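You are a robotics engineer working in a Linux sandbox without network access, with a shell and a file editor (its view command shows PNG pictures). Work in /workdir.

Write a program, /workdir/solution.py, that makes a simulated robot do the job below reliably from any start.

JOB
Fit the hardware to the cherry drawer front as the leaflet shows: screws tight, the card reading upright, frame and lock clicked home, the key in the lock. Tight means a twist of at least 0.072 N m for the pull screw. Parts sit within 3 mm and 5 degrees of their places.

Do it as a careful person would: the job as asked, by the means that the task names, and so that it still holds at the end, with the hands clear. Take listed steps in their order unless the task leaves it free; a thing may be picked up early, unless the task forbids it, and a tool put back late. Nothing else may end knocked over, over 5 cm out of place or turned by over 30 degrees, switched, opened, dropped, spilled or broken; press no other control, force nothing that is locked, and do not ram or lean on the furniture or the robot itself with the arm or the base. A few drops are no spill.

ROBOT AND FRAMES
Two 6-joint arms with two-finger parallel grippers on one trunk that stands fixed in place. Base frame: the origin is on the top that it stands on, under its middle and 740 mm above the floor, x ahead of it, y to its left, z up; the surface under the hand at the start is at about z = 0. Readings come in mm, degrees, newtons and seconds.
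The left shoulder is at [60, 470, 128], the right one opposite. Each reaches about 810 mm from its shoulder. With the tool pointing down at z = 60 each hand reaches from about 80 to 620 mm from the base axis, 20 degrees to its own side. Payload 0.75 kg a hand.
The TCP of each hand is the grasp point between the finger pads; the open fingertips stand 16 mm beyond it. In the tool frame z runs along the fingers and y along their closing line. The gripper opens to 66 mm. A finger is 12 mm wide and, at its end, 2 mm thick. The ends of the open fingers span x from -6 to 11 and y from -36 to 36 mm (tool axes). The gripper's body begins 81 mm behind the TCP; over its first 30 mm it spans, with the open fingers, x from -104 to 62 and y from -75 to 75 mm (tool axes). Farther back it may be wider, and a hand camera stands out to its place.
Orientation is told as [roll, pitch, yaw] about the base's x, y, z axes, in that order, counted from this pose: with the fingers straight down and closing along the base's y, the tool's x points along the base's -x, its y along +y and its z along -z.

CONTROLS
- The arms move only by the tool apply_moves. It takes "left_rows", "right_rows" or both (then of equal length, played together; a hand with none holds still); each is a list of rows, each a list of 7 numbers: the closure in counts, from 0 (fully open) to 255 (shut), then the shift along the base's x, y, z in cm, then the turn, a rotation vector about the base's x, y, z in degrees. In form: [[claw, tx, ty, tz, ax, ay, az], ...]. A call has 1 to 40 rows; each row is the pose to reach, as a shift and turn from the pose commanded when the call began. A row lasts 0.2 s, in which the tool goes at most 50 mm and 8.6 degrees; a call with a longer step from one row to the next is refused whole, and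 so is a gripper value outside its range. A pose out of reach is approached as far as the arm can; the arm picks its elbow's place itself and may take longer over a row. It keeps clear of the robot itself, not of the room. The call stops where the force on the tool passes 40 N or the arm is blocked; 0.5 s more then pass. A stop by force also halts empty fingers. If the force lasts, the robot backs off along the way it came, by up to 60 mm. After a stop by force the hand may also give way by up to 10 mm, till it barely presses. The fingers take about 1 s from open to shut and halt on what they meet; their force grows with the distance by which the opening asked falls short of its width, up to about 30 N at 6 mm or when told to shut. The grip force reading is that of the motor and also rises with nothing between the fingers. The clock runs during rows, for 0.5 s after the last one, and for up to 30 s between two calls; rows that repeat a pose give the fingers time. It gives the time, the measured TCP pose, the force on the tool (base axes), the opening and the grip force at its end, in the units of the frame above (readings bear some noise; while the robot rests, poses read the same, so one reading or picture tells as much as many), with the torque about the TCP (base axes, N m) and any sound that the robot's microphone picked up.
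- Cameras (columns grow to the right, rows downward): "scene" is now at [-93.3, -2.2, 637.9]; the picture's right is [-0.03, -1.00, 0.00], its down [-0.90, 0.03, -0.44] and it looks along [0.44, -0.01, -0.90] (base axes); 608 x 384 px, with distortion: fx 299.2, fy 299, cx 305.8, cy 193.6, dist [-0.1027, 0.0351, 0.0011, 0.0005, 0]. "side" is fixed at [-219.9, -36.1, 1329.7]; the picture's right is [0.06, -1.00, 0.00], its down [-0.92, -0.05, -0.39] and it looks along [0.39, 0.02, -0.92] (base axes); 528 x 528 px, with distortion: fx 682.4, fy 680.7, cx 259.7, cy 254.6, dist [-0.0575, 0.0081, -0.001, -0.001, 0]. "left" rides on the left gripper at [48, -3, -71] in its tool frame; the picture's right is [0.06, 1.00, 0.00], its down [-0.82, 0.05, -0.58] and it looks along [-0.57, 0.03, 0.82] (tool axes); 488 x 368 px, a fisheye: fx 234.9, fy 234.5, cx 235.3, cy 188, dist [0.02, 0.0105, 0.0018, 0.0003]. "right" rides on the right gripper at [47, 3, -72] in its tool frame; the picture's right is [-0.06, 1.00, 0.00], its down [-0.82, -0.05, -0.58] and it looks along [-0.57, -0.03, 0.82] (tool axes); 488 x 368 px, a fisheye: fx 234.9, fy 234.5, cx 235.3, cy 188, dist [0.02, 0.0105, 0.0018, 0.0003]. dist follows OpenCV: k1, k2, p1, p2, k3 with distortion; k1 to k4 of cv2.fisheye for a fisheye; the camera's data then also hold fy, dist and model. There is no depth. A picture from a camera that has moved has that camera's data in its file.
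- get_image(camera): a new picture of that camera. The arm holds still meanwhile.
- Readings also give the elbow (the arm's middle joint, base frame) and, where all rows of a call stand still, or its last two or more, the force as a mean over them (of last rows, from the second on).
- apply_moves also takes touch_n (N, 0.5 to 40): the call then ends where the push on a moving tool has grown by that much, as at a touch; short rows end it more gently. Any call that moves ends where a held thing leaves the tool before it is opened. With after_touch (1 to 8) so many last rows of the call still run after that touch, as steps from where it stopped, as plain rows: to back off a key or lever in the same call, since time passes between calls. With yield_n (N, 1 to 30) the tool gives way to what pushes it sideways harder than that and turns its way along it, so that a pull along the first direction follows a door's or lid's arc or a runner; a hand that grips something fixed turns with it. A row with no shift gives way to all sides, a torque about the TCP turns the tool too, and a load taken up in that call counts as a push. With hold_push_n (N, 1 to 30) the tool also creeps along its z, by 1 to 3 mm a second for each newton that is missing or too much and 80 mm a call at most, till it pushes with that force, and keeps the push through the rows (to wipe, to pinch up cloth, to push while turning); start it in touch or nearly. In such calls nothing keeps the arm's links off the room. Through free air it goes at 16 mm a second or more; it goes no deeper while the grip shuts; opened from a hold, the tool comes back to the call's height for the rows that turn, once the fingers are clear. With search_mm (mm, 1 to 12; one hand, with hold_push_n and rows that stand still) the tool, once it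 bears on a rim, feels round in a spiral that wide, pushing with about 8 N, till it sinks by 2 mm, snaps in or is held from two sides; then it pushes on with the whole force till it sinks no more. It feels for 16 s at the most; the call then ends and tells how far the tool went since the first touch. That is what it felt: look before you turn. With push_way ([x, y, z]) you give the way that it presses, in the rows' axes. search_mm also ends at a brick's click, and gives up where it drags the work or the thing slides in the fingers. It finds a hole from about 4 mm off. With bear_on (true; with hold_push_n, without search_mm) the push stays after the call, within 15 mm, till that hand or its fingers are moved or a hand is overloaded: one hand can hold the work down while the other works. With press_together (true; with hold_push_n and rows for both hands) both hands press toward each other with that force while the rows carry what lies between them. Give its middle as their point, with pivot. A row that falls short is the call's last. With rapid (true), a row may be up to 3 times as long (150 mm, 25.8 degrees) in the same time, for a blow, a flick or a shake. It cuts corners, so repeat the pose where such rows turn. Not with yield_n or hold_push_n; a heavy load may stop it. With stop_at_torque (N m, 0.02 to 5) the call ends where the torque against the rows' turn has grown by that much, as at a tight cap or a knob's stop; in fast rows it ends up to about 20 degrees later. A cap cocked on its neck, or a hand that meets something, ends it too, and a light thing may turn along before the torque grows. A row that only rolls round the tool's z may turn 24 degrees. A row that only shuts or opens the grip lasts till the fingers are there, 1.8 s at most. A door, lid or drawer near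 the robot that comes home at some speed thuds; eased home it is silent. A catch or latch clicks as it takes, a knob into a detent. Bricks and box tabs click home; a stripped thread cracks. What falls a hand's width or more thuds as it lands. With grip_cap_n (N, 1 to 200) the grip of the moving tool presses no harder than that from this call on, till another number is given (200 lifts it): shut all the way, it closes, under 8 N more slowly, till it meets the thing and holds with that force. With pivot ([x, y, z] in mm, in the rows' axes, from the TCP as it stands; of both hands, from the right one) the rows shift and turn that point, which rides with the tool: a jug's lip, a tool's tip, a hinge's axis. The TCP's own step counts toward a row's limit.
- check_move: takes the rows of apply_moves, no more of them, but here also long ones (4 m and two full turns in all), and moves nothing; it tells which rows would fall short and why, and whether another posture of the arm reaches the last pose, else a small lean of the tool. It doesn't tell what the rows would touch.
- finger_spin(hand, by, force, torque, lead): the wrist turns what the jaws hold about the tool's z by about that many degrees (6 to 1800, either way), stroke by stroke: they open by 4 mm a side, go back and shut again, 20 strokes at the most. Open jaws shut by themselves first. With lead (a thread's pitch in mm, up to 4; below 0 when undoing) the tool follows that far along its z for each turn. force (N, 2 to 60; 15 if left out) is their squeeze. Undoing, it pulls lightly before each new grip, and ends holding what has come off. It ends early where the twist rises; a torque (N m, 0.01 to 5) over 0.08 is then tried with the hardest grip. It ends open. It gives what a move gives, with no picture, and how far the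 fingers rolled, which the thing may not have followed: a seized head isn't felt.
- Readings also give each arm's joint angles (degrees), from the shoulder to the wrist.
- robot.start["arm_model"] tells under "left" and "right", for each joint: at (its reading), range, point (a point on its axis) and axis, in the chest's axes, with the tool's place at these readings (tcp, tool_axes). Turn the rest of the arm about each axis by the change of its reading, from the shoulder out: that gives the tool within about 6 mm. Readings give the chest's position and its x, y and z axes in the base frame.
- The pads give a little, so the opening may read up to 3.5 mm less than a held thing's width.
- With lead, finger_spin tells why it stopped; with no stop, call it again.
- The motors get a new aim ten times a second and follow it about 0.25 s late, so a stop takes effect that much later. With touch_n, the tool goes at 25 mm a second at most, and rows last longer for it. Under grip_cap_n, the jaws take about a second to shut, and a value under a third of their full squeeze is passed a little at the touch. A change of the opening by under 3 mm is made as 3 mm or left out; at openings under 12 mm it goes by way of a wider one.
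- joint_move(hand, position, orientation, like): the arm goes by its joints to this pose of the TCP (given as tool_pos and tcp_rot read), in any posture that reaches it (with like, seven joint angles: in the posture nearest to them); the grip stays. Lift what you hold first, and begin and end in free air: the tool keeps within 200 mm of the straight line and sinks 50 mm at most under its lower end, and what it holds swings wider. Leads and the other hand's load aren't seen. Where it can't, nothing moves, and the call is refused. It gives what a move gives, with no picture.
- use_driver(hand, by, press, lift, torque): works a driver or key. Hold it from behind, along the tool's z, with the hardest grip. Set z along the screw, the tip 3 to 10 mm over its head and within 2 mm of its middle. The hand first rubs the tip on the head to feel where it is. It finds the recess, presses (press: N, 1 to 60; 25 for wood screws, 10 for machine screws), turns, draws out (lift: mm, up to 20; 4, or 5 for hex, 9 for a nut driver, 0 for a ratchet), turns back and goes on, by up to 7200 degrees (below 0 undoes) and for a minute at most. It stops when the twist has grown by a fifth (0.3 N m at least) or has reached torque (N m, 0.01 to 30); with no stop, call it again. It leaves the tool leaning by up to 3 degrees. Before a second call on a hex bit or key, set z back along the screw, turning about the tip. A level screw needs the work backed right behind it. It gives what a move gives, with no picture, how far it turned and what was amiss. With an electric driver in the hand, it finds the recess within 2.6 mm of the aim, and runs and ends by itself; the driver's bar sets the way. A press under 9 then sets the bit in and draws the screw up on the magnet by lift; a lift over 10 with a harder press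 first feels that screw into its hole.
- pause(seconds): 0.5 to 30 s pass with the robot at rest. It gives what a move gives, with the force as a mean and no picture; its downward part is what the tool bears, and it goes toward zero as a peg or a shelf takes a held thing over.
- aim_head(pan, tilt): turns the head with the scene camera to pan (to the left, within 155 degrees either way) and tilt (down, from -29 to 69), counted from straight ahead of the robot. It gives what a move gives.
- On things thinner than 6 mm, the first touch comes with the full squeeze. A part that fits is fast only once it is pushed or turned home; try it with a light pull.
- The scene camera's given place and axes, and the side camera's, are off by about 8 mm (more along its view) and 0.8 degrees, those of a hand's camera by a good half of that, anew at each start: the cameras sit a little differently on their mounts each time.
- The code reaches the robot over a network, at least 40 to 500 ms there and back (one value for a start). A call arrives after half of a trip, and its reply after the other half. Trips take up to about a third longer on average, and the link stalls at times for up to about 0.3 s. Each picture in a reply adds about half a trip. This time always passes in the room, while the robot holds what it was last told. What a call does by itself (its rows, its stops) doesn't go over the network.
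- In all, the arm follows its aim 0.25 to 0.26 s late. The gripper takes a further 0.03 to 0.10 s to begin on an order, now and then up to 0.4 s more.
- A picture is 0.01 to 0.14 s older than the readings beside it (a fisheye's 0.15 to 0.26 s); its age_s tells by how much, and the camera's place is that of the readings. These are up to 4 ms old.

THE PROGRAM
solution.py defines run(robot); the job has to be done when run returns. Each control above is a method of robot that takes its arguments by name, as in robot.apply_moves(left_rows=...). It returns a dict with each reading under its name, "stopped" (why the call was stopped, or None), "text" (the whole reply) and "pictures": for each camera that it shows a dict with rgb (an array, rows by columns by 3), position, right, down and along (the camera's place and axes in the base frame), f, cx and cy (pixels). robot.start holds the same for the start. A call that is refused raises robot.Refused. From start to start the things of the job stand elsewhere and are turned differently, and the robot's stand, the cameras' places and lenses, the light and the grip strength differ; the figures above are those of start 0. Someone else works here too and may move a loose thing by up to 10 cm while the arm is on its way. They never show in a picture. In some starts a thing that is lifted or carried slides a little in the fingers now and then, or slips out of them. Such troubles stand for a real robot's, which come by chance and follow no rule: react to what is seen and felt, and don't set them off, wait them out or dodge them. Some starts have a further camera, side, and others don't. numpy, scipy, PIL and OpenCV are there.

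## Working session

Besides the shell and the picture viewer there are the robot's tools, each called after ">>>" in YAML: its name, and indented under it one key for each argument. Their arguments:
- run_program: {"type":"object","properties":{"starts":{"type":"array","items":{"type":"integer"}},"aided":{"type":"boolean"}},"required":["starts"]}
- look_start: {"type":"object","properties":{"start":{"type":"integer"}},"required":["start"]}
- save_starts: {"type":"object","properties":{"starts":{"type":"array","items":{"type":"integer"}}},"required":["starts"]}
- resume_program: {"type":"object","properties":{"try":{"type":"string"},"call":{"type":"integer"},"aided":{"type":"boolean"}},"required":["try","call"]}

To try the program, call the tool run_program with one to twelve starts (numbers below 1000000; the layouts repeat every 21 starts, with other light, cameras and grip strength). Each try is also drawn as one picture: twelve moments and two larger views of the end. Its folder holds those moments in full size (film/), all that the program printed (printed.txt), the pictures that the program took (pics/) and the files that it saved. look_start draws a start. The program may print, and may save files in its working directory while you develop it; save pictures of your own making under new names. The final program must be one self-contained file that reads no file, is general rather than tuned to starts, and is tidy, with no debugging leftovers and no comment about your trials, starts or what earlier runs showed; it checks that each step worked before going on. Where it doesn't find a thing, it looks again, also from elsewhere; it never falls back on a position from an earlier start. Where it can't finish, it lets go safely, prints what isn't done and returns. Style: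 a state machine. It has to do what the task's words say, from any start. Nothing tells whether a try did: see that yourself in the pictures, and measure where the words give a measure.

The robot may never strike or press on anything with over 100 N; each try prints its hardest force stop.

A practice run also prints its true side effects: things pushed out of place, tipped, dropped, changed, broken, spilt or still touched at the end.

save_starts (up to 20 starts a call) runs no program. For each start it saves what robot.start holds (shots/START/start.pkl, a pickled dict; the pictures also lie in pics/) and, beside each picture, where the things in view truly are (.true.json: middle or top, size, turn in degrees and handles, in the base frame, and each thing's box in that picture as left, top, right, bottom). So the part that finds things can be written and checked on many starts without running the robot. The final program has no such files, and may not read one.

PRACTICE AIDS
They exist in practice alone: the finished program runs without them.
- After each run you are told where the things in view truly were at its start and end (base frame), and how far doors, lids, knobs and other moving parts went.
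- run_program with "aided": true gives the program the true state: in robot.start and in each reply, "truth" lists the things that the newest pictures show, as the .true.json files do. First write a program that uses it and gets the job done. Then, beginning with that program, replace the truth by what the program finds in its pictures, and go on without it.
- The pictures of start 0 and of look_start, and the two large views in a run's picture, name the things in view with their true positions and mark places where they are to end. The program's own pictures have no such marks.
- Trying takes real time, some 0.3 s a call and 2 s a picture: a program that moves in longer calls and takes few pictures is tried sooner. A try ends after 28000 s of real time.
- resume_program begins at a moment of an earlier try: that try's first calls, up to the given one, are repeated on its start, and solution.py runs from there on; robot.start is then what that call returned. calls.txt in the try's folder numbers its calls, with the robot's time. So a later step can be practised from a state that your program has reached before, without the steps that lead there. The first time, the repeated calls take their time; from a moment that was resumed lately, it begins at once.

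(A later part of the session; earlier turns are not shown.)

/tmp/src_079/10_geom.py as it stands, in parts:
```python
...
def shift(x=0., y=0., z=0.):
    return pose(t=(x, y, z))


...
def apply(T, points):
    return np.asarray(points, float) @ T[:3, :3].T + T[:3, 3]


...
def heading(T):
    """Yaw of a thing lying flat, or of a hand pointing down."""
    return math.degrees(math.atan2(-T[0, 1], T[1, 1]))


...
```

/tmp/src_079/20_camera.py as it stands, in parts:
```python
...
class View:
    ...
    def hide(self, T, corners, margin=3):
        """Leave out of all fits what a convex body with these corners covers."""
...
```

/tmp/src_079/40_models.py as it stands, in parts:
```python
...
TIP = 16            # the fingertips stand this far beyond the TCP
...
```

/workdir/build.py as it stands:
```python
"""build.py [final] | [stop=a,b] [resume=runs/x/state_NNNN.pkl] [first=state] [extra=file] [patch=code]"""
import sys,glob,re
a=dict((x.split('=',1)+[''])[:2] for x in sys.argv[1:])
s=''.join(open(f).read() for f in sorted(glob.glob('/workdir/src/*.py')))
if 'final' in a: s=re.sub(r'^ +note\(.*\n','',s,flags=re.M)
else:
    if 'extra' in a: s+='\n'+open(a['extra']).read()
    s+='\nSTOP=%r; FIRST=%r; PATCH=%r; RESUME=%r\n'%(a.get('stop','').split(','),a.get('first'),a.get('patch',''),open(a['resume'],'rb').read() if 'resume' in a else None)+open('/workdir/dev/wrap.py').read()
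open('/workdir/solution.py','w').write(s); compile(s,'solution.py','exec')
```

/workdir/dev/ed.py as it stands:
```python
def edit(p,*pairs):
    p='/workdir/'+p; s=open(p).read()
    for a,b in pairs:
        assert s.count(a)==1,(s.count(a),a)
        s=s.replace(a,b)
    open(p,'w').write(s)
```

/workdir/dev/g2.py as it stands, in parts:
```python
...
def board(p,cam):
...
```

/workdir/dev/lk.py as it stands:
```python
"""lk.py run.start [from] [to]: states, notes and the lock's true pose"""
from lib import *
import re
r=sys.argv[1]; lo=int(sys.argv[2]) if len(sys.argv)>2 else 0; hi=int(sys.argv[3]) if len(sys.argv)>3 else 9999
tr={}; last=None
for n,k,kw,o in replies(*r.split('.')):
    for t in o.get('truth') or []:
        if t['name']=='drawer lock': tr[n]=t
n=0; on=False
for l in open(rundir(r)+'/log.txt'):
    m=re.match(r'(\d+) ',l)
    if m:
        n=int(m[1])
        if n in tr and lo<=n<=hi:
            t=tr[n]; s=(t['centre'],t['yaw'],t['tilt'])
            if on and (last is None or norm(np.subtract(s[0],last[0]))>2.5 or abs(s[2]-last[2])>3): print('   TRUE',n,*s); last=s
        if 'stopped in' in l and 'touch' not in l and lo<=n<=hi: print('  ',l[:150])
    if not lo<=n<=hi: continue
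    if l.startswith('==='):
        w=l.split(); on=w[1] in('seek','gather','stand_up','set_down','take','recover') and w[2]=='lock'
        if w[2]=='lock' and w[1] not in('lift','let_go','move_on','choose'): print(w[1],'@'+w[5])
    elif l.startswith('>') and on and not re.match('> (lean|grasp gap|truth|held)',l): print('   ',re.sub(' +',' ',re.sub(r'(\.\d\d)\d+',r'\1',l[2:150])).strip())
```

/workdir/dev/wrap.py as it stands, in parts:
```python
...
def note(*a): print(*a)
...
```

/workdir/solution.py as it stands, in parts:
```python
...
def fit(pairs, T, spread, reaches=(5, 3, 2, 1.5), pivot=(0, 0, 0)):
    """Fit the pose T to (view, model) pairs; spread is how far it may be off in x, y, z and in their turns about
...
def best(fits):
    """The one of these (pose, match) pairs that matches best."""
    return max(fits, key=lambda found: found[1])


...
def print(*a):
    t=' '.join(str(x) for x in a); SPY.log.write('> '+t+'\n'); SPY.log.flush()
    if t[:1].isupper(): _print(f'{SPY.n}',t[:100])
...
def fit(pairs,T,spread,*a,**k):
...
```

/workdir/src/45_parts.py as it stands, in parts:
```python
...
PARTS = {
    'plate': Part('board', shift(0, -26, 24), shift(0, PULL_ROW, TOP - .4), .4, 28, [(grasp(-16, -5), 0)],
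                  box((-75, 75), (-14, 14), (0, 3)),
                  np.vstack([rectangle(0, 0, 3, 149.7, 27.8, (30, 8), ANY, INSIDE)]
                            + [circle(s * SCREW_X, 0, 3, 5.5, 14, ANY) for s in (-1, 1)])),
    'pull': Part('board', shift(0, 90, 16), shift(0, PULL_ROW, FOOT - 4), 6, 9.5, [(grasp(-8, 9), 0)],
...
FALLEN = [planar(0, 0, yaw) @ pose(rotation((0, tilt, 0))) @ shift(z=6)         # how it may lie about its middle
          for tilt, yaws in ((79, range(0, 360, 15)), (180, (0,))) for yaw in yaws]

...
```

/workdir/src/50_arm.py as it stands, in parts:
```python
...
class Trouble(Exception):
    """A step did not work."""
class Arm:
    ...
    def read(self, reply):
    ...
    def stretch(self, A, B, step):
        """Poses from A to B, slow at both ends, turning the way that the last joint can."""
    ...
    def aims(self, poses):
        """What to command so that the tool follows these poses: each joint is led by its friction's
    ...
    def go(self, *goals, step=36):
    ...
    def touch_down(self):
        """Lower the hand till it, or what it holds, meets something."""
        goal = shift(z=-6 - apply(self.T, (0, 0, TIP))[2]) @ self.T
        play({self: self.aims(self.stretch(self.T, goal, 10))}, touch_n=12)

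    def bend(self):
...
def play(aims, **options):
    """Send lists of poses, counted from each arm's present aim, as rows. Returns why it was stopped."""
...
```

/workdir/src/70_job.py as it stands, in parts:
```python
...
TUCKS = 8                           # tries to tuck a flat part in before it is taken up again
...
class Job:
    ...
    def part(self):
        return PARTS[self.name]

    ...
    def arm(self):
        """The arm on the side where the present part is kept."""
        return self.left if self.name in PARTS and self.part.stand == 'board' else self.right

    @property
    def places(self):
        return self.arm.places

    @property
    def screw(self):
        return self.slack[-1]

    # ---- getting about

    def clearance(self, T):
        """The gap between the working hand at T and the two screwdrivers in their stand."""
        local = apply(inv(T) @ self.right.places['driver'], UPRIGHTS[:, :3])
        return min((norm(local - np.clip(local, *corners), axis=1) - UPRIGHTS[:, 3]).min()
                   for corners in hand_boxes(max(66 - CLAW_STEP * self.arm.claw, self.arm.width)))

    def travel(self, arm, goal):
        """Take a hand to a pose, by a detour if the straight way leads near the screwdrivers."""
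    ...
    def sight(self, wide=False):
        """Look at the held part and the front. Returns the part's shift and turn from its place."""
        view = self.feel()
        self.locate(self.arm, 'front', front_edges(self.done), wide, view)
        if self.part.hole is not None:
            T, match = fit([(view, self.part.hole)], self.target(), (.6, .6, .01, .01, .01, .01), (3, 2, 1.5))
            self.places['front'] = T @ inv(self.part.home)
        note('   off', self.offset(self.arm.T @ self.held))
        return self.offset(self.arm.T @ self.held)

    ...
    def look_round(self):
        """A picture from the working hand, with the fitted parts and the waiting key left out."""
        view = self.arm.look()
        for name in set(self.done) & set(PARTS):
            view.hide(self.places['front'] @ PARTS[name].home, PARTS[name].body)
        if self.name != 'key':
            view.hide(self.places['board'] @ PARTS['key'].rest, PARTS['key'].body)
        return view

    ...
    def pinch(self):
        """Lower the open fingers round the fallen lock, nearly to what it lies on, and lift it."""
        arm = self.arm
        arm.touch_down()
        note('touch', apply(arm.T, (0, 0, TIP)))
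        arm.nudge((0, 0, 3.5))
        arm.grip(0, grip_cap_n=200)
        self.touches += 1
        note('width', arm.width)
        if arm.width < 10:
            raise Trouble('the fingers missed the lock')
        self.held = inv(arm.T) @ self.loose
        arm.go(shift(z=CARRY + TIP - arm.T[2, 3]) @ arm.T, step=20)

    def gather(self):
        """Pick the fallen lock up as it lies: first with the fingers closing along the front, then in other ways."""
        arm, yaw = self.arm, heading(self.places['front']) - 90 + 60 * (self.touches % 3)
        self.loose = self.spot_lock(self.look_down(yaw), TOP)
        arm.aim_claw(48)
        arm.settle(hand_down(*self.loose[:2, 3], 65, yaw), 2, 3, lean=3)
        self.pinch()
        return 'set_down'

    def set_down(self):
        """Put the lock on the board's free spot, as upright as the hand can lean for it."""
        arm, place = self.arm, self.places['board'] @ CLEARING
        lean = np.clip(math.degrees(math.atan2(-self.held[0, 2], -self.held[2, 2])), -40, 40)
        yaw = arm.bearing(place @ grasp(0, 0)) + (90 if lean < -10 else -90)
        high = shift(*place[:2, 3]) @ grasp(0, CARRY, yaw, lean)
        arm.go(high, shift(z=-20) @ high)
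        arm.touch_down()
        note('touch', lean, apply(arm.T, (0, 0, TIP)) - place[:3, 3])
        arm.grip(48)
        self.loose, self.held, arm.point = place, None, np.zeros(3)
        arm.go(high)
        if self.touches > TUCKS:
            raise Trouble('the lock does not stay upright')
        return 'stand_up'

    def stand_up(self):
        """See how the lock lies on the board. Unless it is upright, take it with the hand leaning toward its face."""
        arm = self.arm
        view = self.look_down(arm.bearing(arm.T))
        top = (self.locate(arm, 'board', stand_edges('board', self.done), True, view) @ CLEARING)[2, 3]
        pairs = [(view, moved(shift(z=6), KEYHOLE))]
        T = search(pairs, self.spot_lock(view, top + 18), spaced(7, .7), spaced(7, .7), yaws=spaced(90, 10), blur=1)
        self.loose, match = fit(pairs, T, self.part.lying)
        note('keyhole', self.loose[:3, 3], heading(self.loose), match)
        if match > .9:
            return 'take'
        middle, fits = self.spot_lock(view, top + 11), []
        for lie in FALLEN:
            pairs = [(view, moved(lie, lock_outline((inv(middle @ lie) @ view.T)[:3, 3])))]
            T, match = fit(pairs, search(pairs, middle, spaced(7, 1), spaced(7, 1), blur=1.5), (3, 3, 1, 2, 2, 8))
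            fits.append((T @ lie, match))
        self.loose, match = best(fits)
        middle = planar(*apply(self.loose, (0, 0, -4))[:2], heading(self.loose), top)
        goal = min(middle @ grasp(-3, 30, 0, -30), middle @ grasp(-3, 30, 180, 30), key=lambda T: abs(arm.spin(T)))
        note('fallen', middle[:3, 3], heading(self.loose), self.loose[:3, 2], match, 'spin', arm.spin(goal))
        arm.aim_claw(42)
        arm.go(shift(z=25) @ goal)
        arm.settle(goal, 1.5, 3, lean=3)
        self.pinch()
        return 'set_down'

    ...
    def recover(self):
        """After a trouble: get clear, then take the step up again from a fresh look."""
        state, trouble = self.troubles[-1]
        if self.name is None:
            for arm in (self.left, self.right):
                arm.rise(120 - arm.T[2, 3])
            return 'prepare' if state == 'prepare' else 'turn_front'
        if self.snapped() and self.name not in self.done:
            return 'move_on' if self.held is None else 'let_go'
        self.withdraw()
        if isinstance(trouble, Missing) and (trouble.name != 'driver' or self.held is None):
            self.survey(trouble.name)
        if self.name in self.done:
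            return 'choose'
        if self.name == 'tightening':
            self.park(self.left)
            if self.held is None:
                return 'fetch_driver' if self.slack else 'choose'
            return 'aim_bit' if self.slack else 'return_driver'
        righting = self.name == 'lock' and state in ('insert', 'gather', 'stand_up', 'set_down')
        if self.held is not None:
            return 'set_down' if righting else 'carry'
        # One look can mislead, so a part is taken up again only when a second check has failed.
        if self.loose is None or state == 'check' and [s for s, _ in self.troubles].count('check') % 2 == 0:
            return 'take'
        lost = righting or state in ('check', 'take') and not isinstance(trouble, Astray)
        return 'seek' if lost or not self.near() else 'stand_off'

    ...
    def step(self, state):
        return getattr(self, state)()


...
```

View /tmp/m.png

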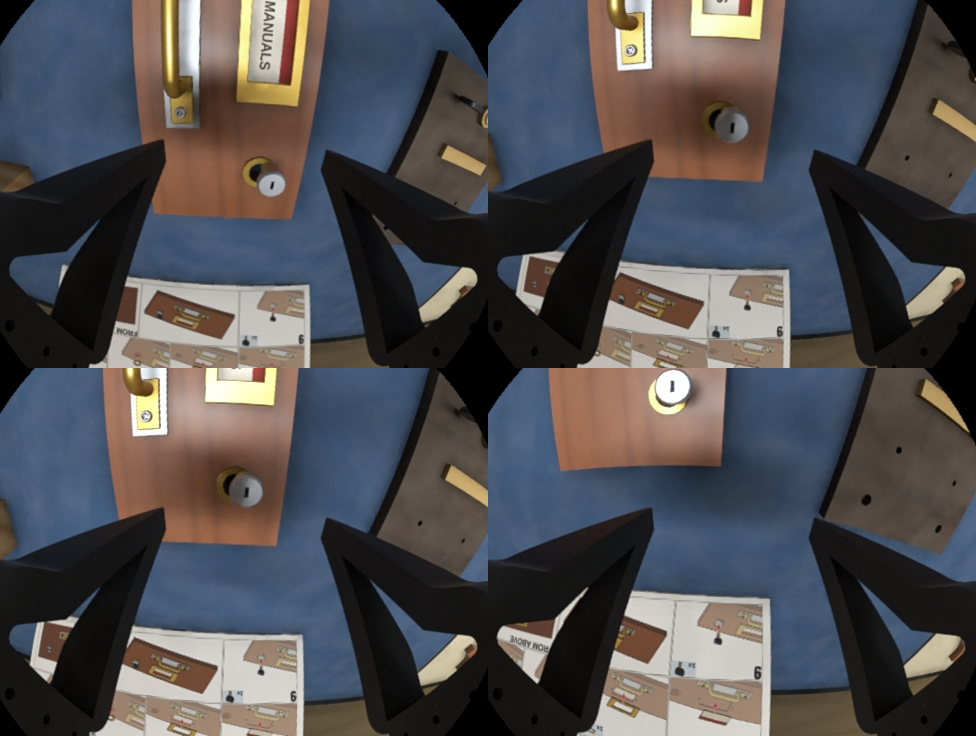

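```bash
cd /workdir && python3 - <<'E'
exec(open('dev/ed.py').read())
edit('src/70_job.py',
("""        for name in set(self.done) & set(PARTS):
            view.hide(self.places['front'] @ PARTS[name].home""","""        for name in set(self.done) & set(PARTS) - {'ring'}:
            view.hide(self.places['front'] @ PARTS[name].home"""),
('"""A picture from the working hand, with the fitted parts and the waiting key left out."""',
 '"""A picture from the working hand, with the parts left out that could be taken for a lost one."""'),
("""        arm.go(high)
        if self.touches > TUCKS:
            raise Trouble('the lock does not stay upright')
""","""        arm.go(high)
"""),
("""        if match > .9:
            return 'take'
        middle, fits""","""        if match > .9:
            return 'take'
        if self.touches > TUCKS:
            raise Trouble('the lock does not stay upright')
        middle, fits"""),
("""        self.touches += 1
        note('width', arm.width)
        if arm.width < 10:
            raise Trouble('the fingers missed the lock')
""","""        note('width', arm.width)
        if arm.width < 10:
            raise Trouble('the fingers missed the lock')
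        self.touches += 1
"""),
("yaw = self.arm, heading(self.places['front']) - 90 + 60 * (self.touches % 3)","yaw = self.arm, heading(self.places['front']) - 90 + 60 * ((len(self.troubles) - 1) % 3)"),
)
edit('src/45_parts.py',("(180, (0,))","(180, (180,))"))
edit('src/50_arm.py',
('''        """Lower the hand till it, or what it holds, meets something."""
        goal = shift(z=-6 - apply(self.T, (0, 0, TIP))[2]) @ self.T
        play({self: self.aims(self.stretch(self.T, goal, 10))}, touch_n=12)
''','''        """Lower the hand till it, or what it holds, meets something. A stop at the outset may be mere friction."""
        start, goal = self.T, shift(z=-6 - apply(self.T, (0, 0, TIP))[2]) @ self.T
        for _ in range(2):
            if self.T[2, 3] > start[2, 3] - 3:
                play({self: self.aims(self.stretch(self.T, goal, 10))}, touch_n=12)
'''))
E
cat runs/085_start110/calls.txt | sed -n 472,476p; ls runs/085_start110/state_04[67]* runs/085_start114/state_049*; cat dev/wrap.py | head -80
```

```text
472 779.4 s apply_moves
473 779.5 s get_image
474 784.8 s apply_moves
475 786.0 s apply_moves
476 787.8 s apply_moves
runs/085_start110/state_0468.pkl
runs/085_start110/state_0473.pkl
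runs/085_start110/state_0474.pkl
runs/085_start110/state_0476.pkl
runs/085_start114/state_0492.pkl
runs/085_start114/state_0493.pkl
runs/085_start114/state_0495.pkl
runs/085_start114/state_0497.pkl


# ================= dev wrapper (never in the final program)
import pickle,glob,os,traceback,time
np.set_printoptions(precision=2,suppress=True,linewidth=160)
class Spy:
    def __init__(s,r): s.r=r; s.start=r.start; s.Refused=r.Refused; s.n=0; s.t=r.start.get('time_s',0); s.truth={}; s.log=open('log.txt','w'); s.rep=open('replies.pkl','wb'); s.last=[]
    def __getattr__(s,k):
        f=getattr(s.r,k)
        def g(**kw):
            o=f(**kw); s.n+=1; s.t=o.get('time_s',s.t)
            s.last=o.get('truth') or []
            pickle.dump((s.n,k,kw,{a:b for a,b in o.items() if a not in('pictures','text')}),s.rep); s.rep.flush()
            for t in o.get('truth') or []:
                if isinstance(t,dict): s.truth[t['name']]=t
            extra=[l for l in o.get('text','').split('\n') if not l.startswith(('time_s','left_','right_','chest','head pan','left joints','right joints','taken','truth'))]
            hs=[h for h in('left','right') if h+'_rows' in kw or kw.get('hand')==h]
            s.log.write(f"{s.n} {s.t} {k} {[(a,b) for a,b in kw.items() if 'rows' not in a]} "+' '.join(f"{h[0]} {o.get(h+'_tool_pos')} {o.get(h+'_tcp_rot')} F{o.get(h+'_contact_force')} w{o.get(h+'_grip_width')} g{o.get(h+'_grasp_force')}" for h in hs)+f" {o.get('stopped') or ''} {extra if extra else ''}\n"); s.log.flush()
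            return o
        return g
SPY=None; NF=[0]
_print=print
def print(*a):
    t=' '.join(str(x) for x in a); SPY.log.write('> '+t+'\n'); SPY.log.flush()
    if t[:1].isupper(): _print(f'{SPY.n}',t[:100])
def note(*a): print(*a)
_fit=fit
def fit(pairs,T,spread,*a,**k):
    T2,m=_fit(pairs,T,spread,*a,**k); f=sys._getframe(1); who=(f.f_back if f.f_code.co_name=='<genexpr>' else f).f_code.co_name
    if who=='hunt' and hasattr(pairs[0][0],'_n'): return T2,m
    NF[0]+=1; v,M=pairs[-1]
    SPY.log.write(f"   fit{NF[0]} {who} match {m:.2f} d {(inv(T)@T2)[:3,3]} {rotvec((inv(T)@T2)[:3,:3])} at {T2[:3,3]} yaw {heading(T2):.2f} tilt {np.degrees(T2[:2,2])}\n")
    for v,M in pairs:
        if not hasattr(v,'_n'): v._n=NF[0]*10+[id(p[0]) for p in pairs].index(id(v)); cv2.imwrite(f'view{v._n}.png',v.image[...,:3].astype(np.uint8))
    pickle.dump((who,[(dict(v.__dict__,image=v._n,hidden=cv2.imencode('.png',v.hidden)[1]),M.astype(np.float32)) for v,M in pairs],T,spread,T2,m),open(f'fit{NF[0]:03d}.pkl','wb'))
    return T2,m
import sys
def _state(j):
    return {k:({a:b for a,b in v.__dict__.items() if a!='robot'} if isinstance(v,Arm) else v) for k,v in j.__dict__.items() if k not in('robot','troubles')}
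_step=Job.step
def _st(j,state):
    SPY.log.write(f'=== {state} {getattr(j,"name",None)} after call {SPY.n} t={SPY.t}\n'); pickle.dump((state,SPY.t,SPY.n,_state(j)),open(f'state_{SPY.n:04d}.pkl','wb'))
    if state in STOP or f'{state}:{getattr(j,"name",0)}' in STOP: return 'end'
    try: return _step(j,state)
    except Trouble as e:
        nm=(j.name or 'front').split()[-1].replace('tightening','screwdriver')
        note('truth',j.arm.T[:3,3].round(),[(t['name'],t['centre'],t.get('yaw'),t.get('tilt')) for t in SPY.truth.values() if 'yaw' in t and t['name'].endswith(nm)])
        raise
Job.step=_st
def run(robot):
    try: _run(robot)
    except Exception as e: SPY.log.write('EXC '+traceback.format_exc()); _print('EXC',repr(e)[:200]); SPY.log.close()
def _run(robot):
    global SPY
    SPY=Spy(robot); t=robot.start.get('time_s',0); t0=time.time()
    if RESUME and t>0:
        state,_,n,d=pickle.loads(RESUME); SPY.n=n
        j=Job.__new__(Job); j.robot=SPY
        for k,v in d.items():
            if k in('left','right'):
                a=Arm.__new__(Arm); a.point=np.zeros(3); a.load=0.; a.leans={}; a.__dict__.update(v); a.robot=SPY; v=a
            setattr(j,k,v)
        j.__dict__.setdefault('loose',None); j.__dict__.setdefault('touches',0); j.__dict__.setdefault('troubles',[])
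        if (FIRST or state) in('take','choose','fetch_driver','check','press','tuck','seek'): j.held=None
        for a in(j.left,j.right): a.read(SPY.pause(seconds=.5))
        if j.loose is None and (FIRST or state) in('check','press','tuck'): j.loose=j.target()
        exec(PATCH)
        j.run(FIRST or state)
    else:
        j=Job(SPY); exec(PATCH); j.run()
    SPY.log.write('real %.0f s\n'%(time.time()-t0)); SPY.log.close()
```

```bash
cd /workdir && python3 - <<'E'
exec(open('dev/ed.py').read())
edit('src/70_job.py',
("60 * ((len(self.troubles) - 1) % 3)","60 * (self.failures('gather') % 3)"),
("[s for s, _ in self.troubles].count('check') % 2 == 0","self.failures('check') % 2 == 0"),
("""    # ---- getting about
""","""    def failures(self, state):
        \"\"\"How often this state has had trouble in the present step.\"\"\"
        return [s for s, _ in self.troubles].count(state)

    # ---- getting about
"""))
E
python3 build.py resume=runs/085_start110/state_0476.pkl
```

```text
(no output)
```

>>> resume_program:
  try: "085_start110"
  call: 476
  aided: true

```text
start 110: the program ran to its end; ended at 973 s after 126 calls; force stops 0; side effects: none; picture: runs/086_start110/film.png
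truly, at the start (base frame, mm): cherry drawer front middle [316.0, -47.0, 10.0], turned -112.0 degrees; pull backplate middle [312.0, 271.0, 26.0], turned -92.0 degrees; drawer pull middle [428.0, 266.0, 31.0], turned -92.0 degrees; label card middle [176.0, -336.0, 31.0], turned -55.0 degrees; lock ring middle [253.0, 273.0, 26.0], turned -92.0 degrees; drawer key middle [252.0, 213.0, 25.0], turned -92.0 degrees; pull screw middle [263.0, -298.0, 32.0], turned -96.0 degrees; pull screw middle [303.0, -302.0, 32.0], turned -96.0 degrees; card frame middle [373.0, 268.0, 16.0], turned -92.0 degrees; drawer lock middle [256.0, 333.0, 16.0], turned -92.0 degrees; hardware board middle [338.0, 270.0, 14.0], turned -92.0 degrees; electric cross screwdriver middle [444.0, -309.0, 159.0], turned -94.0 degrees; way bar (green end pushed in: it drives in; red: o middle [440.0, -308.0, 108.0], slid to 5.0 (shut -5.0, open 5.0); electric cross screwdriver shaft middle [445.0, -309.0, 55.0], turned to -0.0 degrees (shut 0.0, open 360.0); screw block middle [283.0, -300.0, 15.0], turned -96.0 degrees; drawer front leaflet middle [685.0, -48.0, 133.0], turned -84.0 degrees
truly, at the end (base frame, mm): cherry drawer front middle [263.0, -19.0, 10.0], turned 6.0 degrees; pull backplate middle [267.0, -53.0, 20.0], turned 6.0 degrees; drawer pull middle [267.0, -53.0, 36.0], turned 6.0 degrees; label card middle [260.0, 13.0, 18.0], turned 5.0 degrees; lock ring middle [374.0, 25.0, 20.0], turned 10.0 degrees; drawer key middle [374.0, 25.0, 31.0], turned 7.0 degrees; pull screw middle [207.0, -59.0, 19.0], turned 10.0 degrees; pull screw middle [326.0, -46.0, 19.0], turned 155.0 degrees; card frame middle [260.0, 13.0, 19.0], turned 6.0 degrees; drawer lock middle [374.0,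 25.0, 16.0], turned 8.0 degrees; cross screwdriver middle [439.0, -392.0, 101.0], turned -94.0 degrees; electric cross screwdriver middle [445.0, -306.0, 159.0], turned -94.0 degrees; card rest middle [176.0, -336.0, 15.0], turned -55.0 degrees; way bar (green end pushed in: it drives in; red: o middle [440.0, -307.0, 108.0], slid to 5.0 (shut -5.0, open 5.0); screw block middle [283.0, -301.0, 15.0], turned -97.0 degrees; tool block middle [442.0, -351.0, 35.0], turned -94.0 degrees
truly, parts that move: way bar (green end pushed in: it drives in; red: o slides from -5 (shut) to 5 (open) mm: 5 at the start, 5 to 5 on the way, 5 at the end; electric cross screwdriver shaft turns from 0 (shut) to 360 (open) degrees: -0 at the start, -4810.3 to -0 on the way, -4810.3 at the end
602 All the hardware is fitted.
```

```bash
cd /workdir && python3 dev/lk.py 86.110 | head -30; python3 build.py resume=runs/085_start114/state_0495.pkl
```

```text
seek @478
   TRUE 479 [370.0, 33.0, 34.0] 4.0 0
    hunt [387.63 34.02 18. ] -0.0 [0. 0.] 0.91
gather @480
    steel [368.63 21.02 19. ] 0.94
    touch [368.05 25.39 19.4 ]
   TRUE 487 [365.0, 32.0, 34.0] 5.0 0
    width 20.3
   TRUE 488 [366.0, 31.0, 78.0] 5.0 0
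set_down @488
   TRUE 489 [402.0, 267.0, 58.0] -33.0 1
   TRUE 490 [401.0, 267.0, 28.0] -32.0 1
    touch -1.23 [-1.3 1.57 2.21]
stand_up @492
    steel [402.88 267.1 33.11] 0.93
    keyhole [405.17 267.89 33.1 ] -36.43 1.0
take @494
    grasp [-0.31 -0.77 0.28]
    width 22.2
carry @513
insert @517
check @544
press @545
```

>>> resume_program:
  try: "085_start114"
  call: 495
  aided: true

```text
start 114: the program ran to its end; ended at 1086 s after 144 calls; force stops 0; side effects: none; picture: runs/087_start114/film.png
truly, at the start (base frame, mm): cherry drawer front middle [319.0, 46.0, 10.0], turned -87.0 degrees; pull backplate middle [402.0, 339.0, 26.0], turned -87.0 degrees; drawer pull middle [517.0, 346.0, 31.0], turned -87.0 degrees; label card middle [283.0, -262.0, 31.0], turned -115.0 degrees; lock ring middle [343.0, 335.0, 26.0], turned -87.0 degrees; drawer key middle [347.0, 276.0, 25.0], turned -87.0 degrees; pull screw middle [125.0, -170.0, 32.0], turned -113.0 degrees; pull screw middle [161.0, -186.0, 32.0], turned -113.0 degrees; card frame middle [463.0, 342.0, 16.0], turned -87.0 degrees; drawer lock middle [339.0, 395.0, 16.0], turned -87.0 degrees; cross screwdriver middle [411.0, -300.0, 101.0], turned -80.0 degrees; electric cross screwdriver middle [395.0, -218.0, 159.0], turned -80.0 degrees; hardware board middle [428.0, 340.0, 14.0], turned -87.0 degrees; way bar (green end pushed in: it drives in; red: o middle [391.0, -219.0, 108.0], slid to 5.0 (shut -5.0, open 5.0); tool block middle [403.0, -259.0, 35.0], turned -80.0 degrees; electric cross screwdriver shaft middle [396.0, -217.0, 55.0], turned to -0.0 degrees (shut 0.0, open 360.0)
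truly, at the end (base frame, mm): cherry drawer front middle [267.0, 4.0, 10.0], turned -1.0 degrees; pull backplate middle [266.0, -30.0, 20.0], turned -1.0 degrees; drawer pull middle [266.0, -30.0, 36.0], turned -1.0 degrees; label card middle [267.0, 36.0, 18.0], turned -1.0 degrees; lock ring middle [383.0, 33.0, 20.0], turned 6.0 degrees; drawer key middle [383.0, 34.0, 31.0], turned -1.0 degrees; pull screw middle [206.0, -29.0, 19.0], turned -76.0 degrees; pull screw middle [326.0, -32.0, 19.0], turned 126.0 degrees; card frame middle [268.0, 36.0, 19.0], turned -1.0 degrees; drawer lock middle [383.0, 33.0, 16.0], turned -1.0 degrees; cross screwdriver middle [411.0, -300.0, 101.0], turned -80.0 degrees; electric cross screwdriver middle [395.0, -218.0, 159.0], turned -79.0 degrees; way bar (green end pushed in: it drives in; red: o middle [390.0, -219.0, 108.0], slid to 5.0 (shut -5.0, open 5.0); card rest middle [283.0, -262.0, 15.0], turned -115.0 degrees; hardware board middle [427.0, 340.0, 14.0], turned -87.0 degrees; tool block middle [403.0, -259.0, 35.0], turned -80.0 degrees
truly, parts that move: way bar (green end pushed in: it drives in; red: o slides from -5 (shut) to 5 (open) mm: 5 at the start, 5 to 5 on the way, 5 at the end; electric cross screwdriver shaft turns from 0 (shut) to 360 (open) degrees: -0 at the start, -4830.3 to 1.2 on the way, -4830.2 at the end
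639 All the hardware is fitted.
```

```bash
cd /workdir && python3 build.py final && awk 'length>120 {print FILENAME": "FNR": "length}' solution.py; python3 -m pyflakes solution.py 2>&1 | head; wc -l solution.py; sed -n 1,30p solution.py; python3 - <<'E'
import ast,re,collections
src=open('/workdir/solution.py').read(); tree=ast.parse(src)
# unused locals
for fn in ast.walk(tree):
    if isinstance(fn,ast.FunctionDef):
        st=collections.defaultdict(list); ld=collections.defaultdict(list)
        for n in ast.walk(fn):
            if isinstance(n,ast.Name): (st if isinstance(n.ctx,ast.Store) else ld)[n.id].append(n.lineno)
        for k,v in st.items():
            if k!='_' and (k not in ld or max(v)>max(ld[k])): print(fn.name,k,v,ld.get(k))
        for a in fn.args.args:
            if a.arg not in ld and a.arg!='self': print(fn.name,'arg',a.arg)
names=[n.name for n in ast.walk(tree) if isinstance(n,(ast.FunctionDef,ast.ClassDef))]+[t.id for n in tree.body if isinstance(n,ast.Assign) for tt in n.targets for t in ast.walk(tt) if isinstance(t,ast.Name)]
for k in names:
    if len(re.findall(r'\b'+k+r'\b',src))<2: print('unused',k)
E
```

```text
python3.13: No module named pyflakes
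1782 solution.py
"""Fit the hardware to the cherry drawer front, in the leaflet's order.

The head camera finds the front and the stands, and both hands swing the front round till each arm reaches the
places that it serves. Each part is then picked up, measured in the hand, brought over its place under the hand's
camera, set in and checked. The electric screwdriver tightens the screws and goes back into its stand.

Poses are 4 x 4 matrices in mm, angles are in degrees.
"""
import math
from dataclasses import dataclass

import cv2
import numpy as np
from numpy.linalg import inv, norm

DOWN = np.diag([-1., 1., -1.])      # tool axes with the fingers straight down


# ---------------------------------------------------------------- geometry

def rotation(vec):
    """Rotation matrix of a rotation vector in degrees."""
    return cv2.Rodrigues(np.radians(np.asarray(vec, float)))[0]


def rotvec(R):
    """Rotation vector, in degrees, of a rotation matrix."""
    axis = np.array([R[2, 1] - R[1, 2], R[0, 2] - R[2, 0], R[1, 0] - R[0, 1]]) / 2
    angle = math.atan2(norm(axis), (np.trace(R) - 1) / 2)
    return np.degrees(axis * angle / max(norm(axis), 1e-12))
finger_bodies s [387] [386, 386]
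front_edges s [404, 410, 415] [404, 410, 414, 414, 414, 414]
sides s [429] [428, 428, 428]
sides r0 [429] [428]
sides z0 [429] [428]
sides r1 [429] [428]
sides z1 [429] [428]
sides count [429] [428]
plan_turn x [930] [929]
plan_turn y [930] [929]
plan_turn w [930] [929, 929]
plan_turn h [930] [929, 929]
rows T [820] [819, 819]
clearance corners [1020] [1019]
feel z [1131] [1130]
feel roll [1131] [1130]
sight match [1144] None
gauge view [1226, 1228] [1227, 1226]
gauge x [1228] [1227]
gauge y [1228] [1227]
turn_front arm [1275, 1252, 1268, 1277, 1279] [1277, 1254, 1257, 1257, 1258, 1272, 1276, 1278, 1253, 1255, 1260, 1261, 1262, 1269, 1272, 1256, 1278, 1259, 1270, 1270, 1278, 1277, 1272]
turn_front p [1271] [1270]
turn_front back [1279] [1278]
seek height [1339] [1338]
seek yaw [1339] [1338]
stand_up match [1394, 1404, 1402] [1395, 1403]
lower last [1500, 1503] [1501]
run state [1764, 1769, 1771, 1773] [1762, 1764, 1768, 1767, 1766]
unused __post_init__
```

```bash
cd /workdir && python3 - <<'E'
exec(open('dev/ed.py').read())
edit('src/70_job.py',
("T, match = fit([(view, self.part.hole)]","T, _ = fit([(view, self.part.hole)]"),
("self.loose, match = best(fits)","self.loose, _ = best(fits)"),
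("self.loose[:3, 2], match, 'spin'","self.loose[:3, 2], 'spin'"))
edit('src/10_geom.py',
("""The electric screwdriver tightens the screws and goes back into its stand.
""","""The electric screwdriver tightens the screws and goes back into its stand.
A part that slips is sought and taken up again; a fallen lock is first stood upright on the board.
"""))
E
python3 build.py final && awk 'length>120' solution.py; grep -n "note\|RESUME\|truth\|open(" solution.py; cp solution.py keep/final_088.py
```

```text
1707:        """Lift the working hand clear. If it has lost what it held, note where, and open it."""
```

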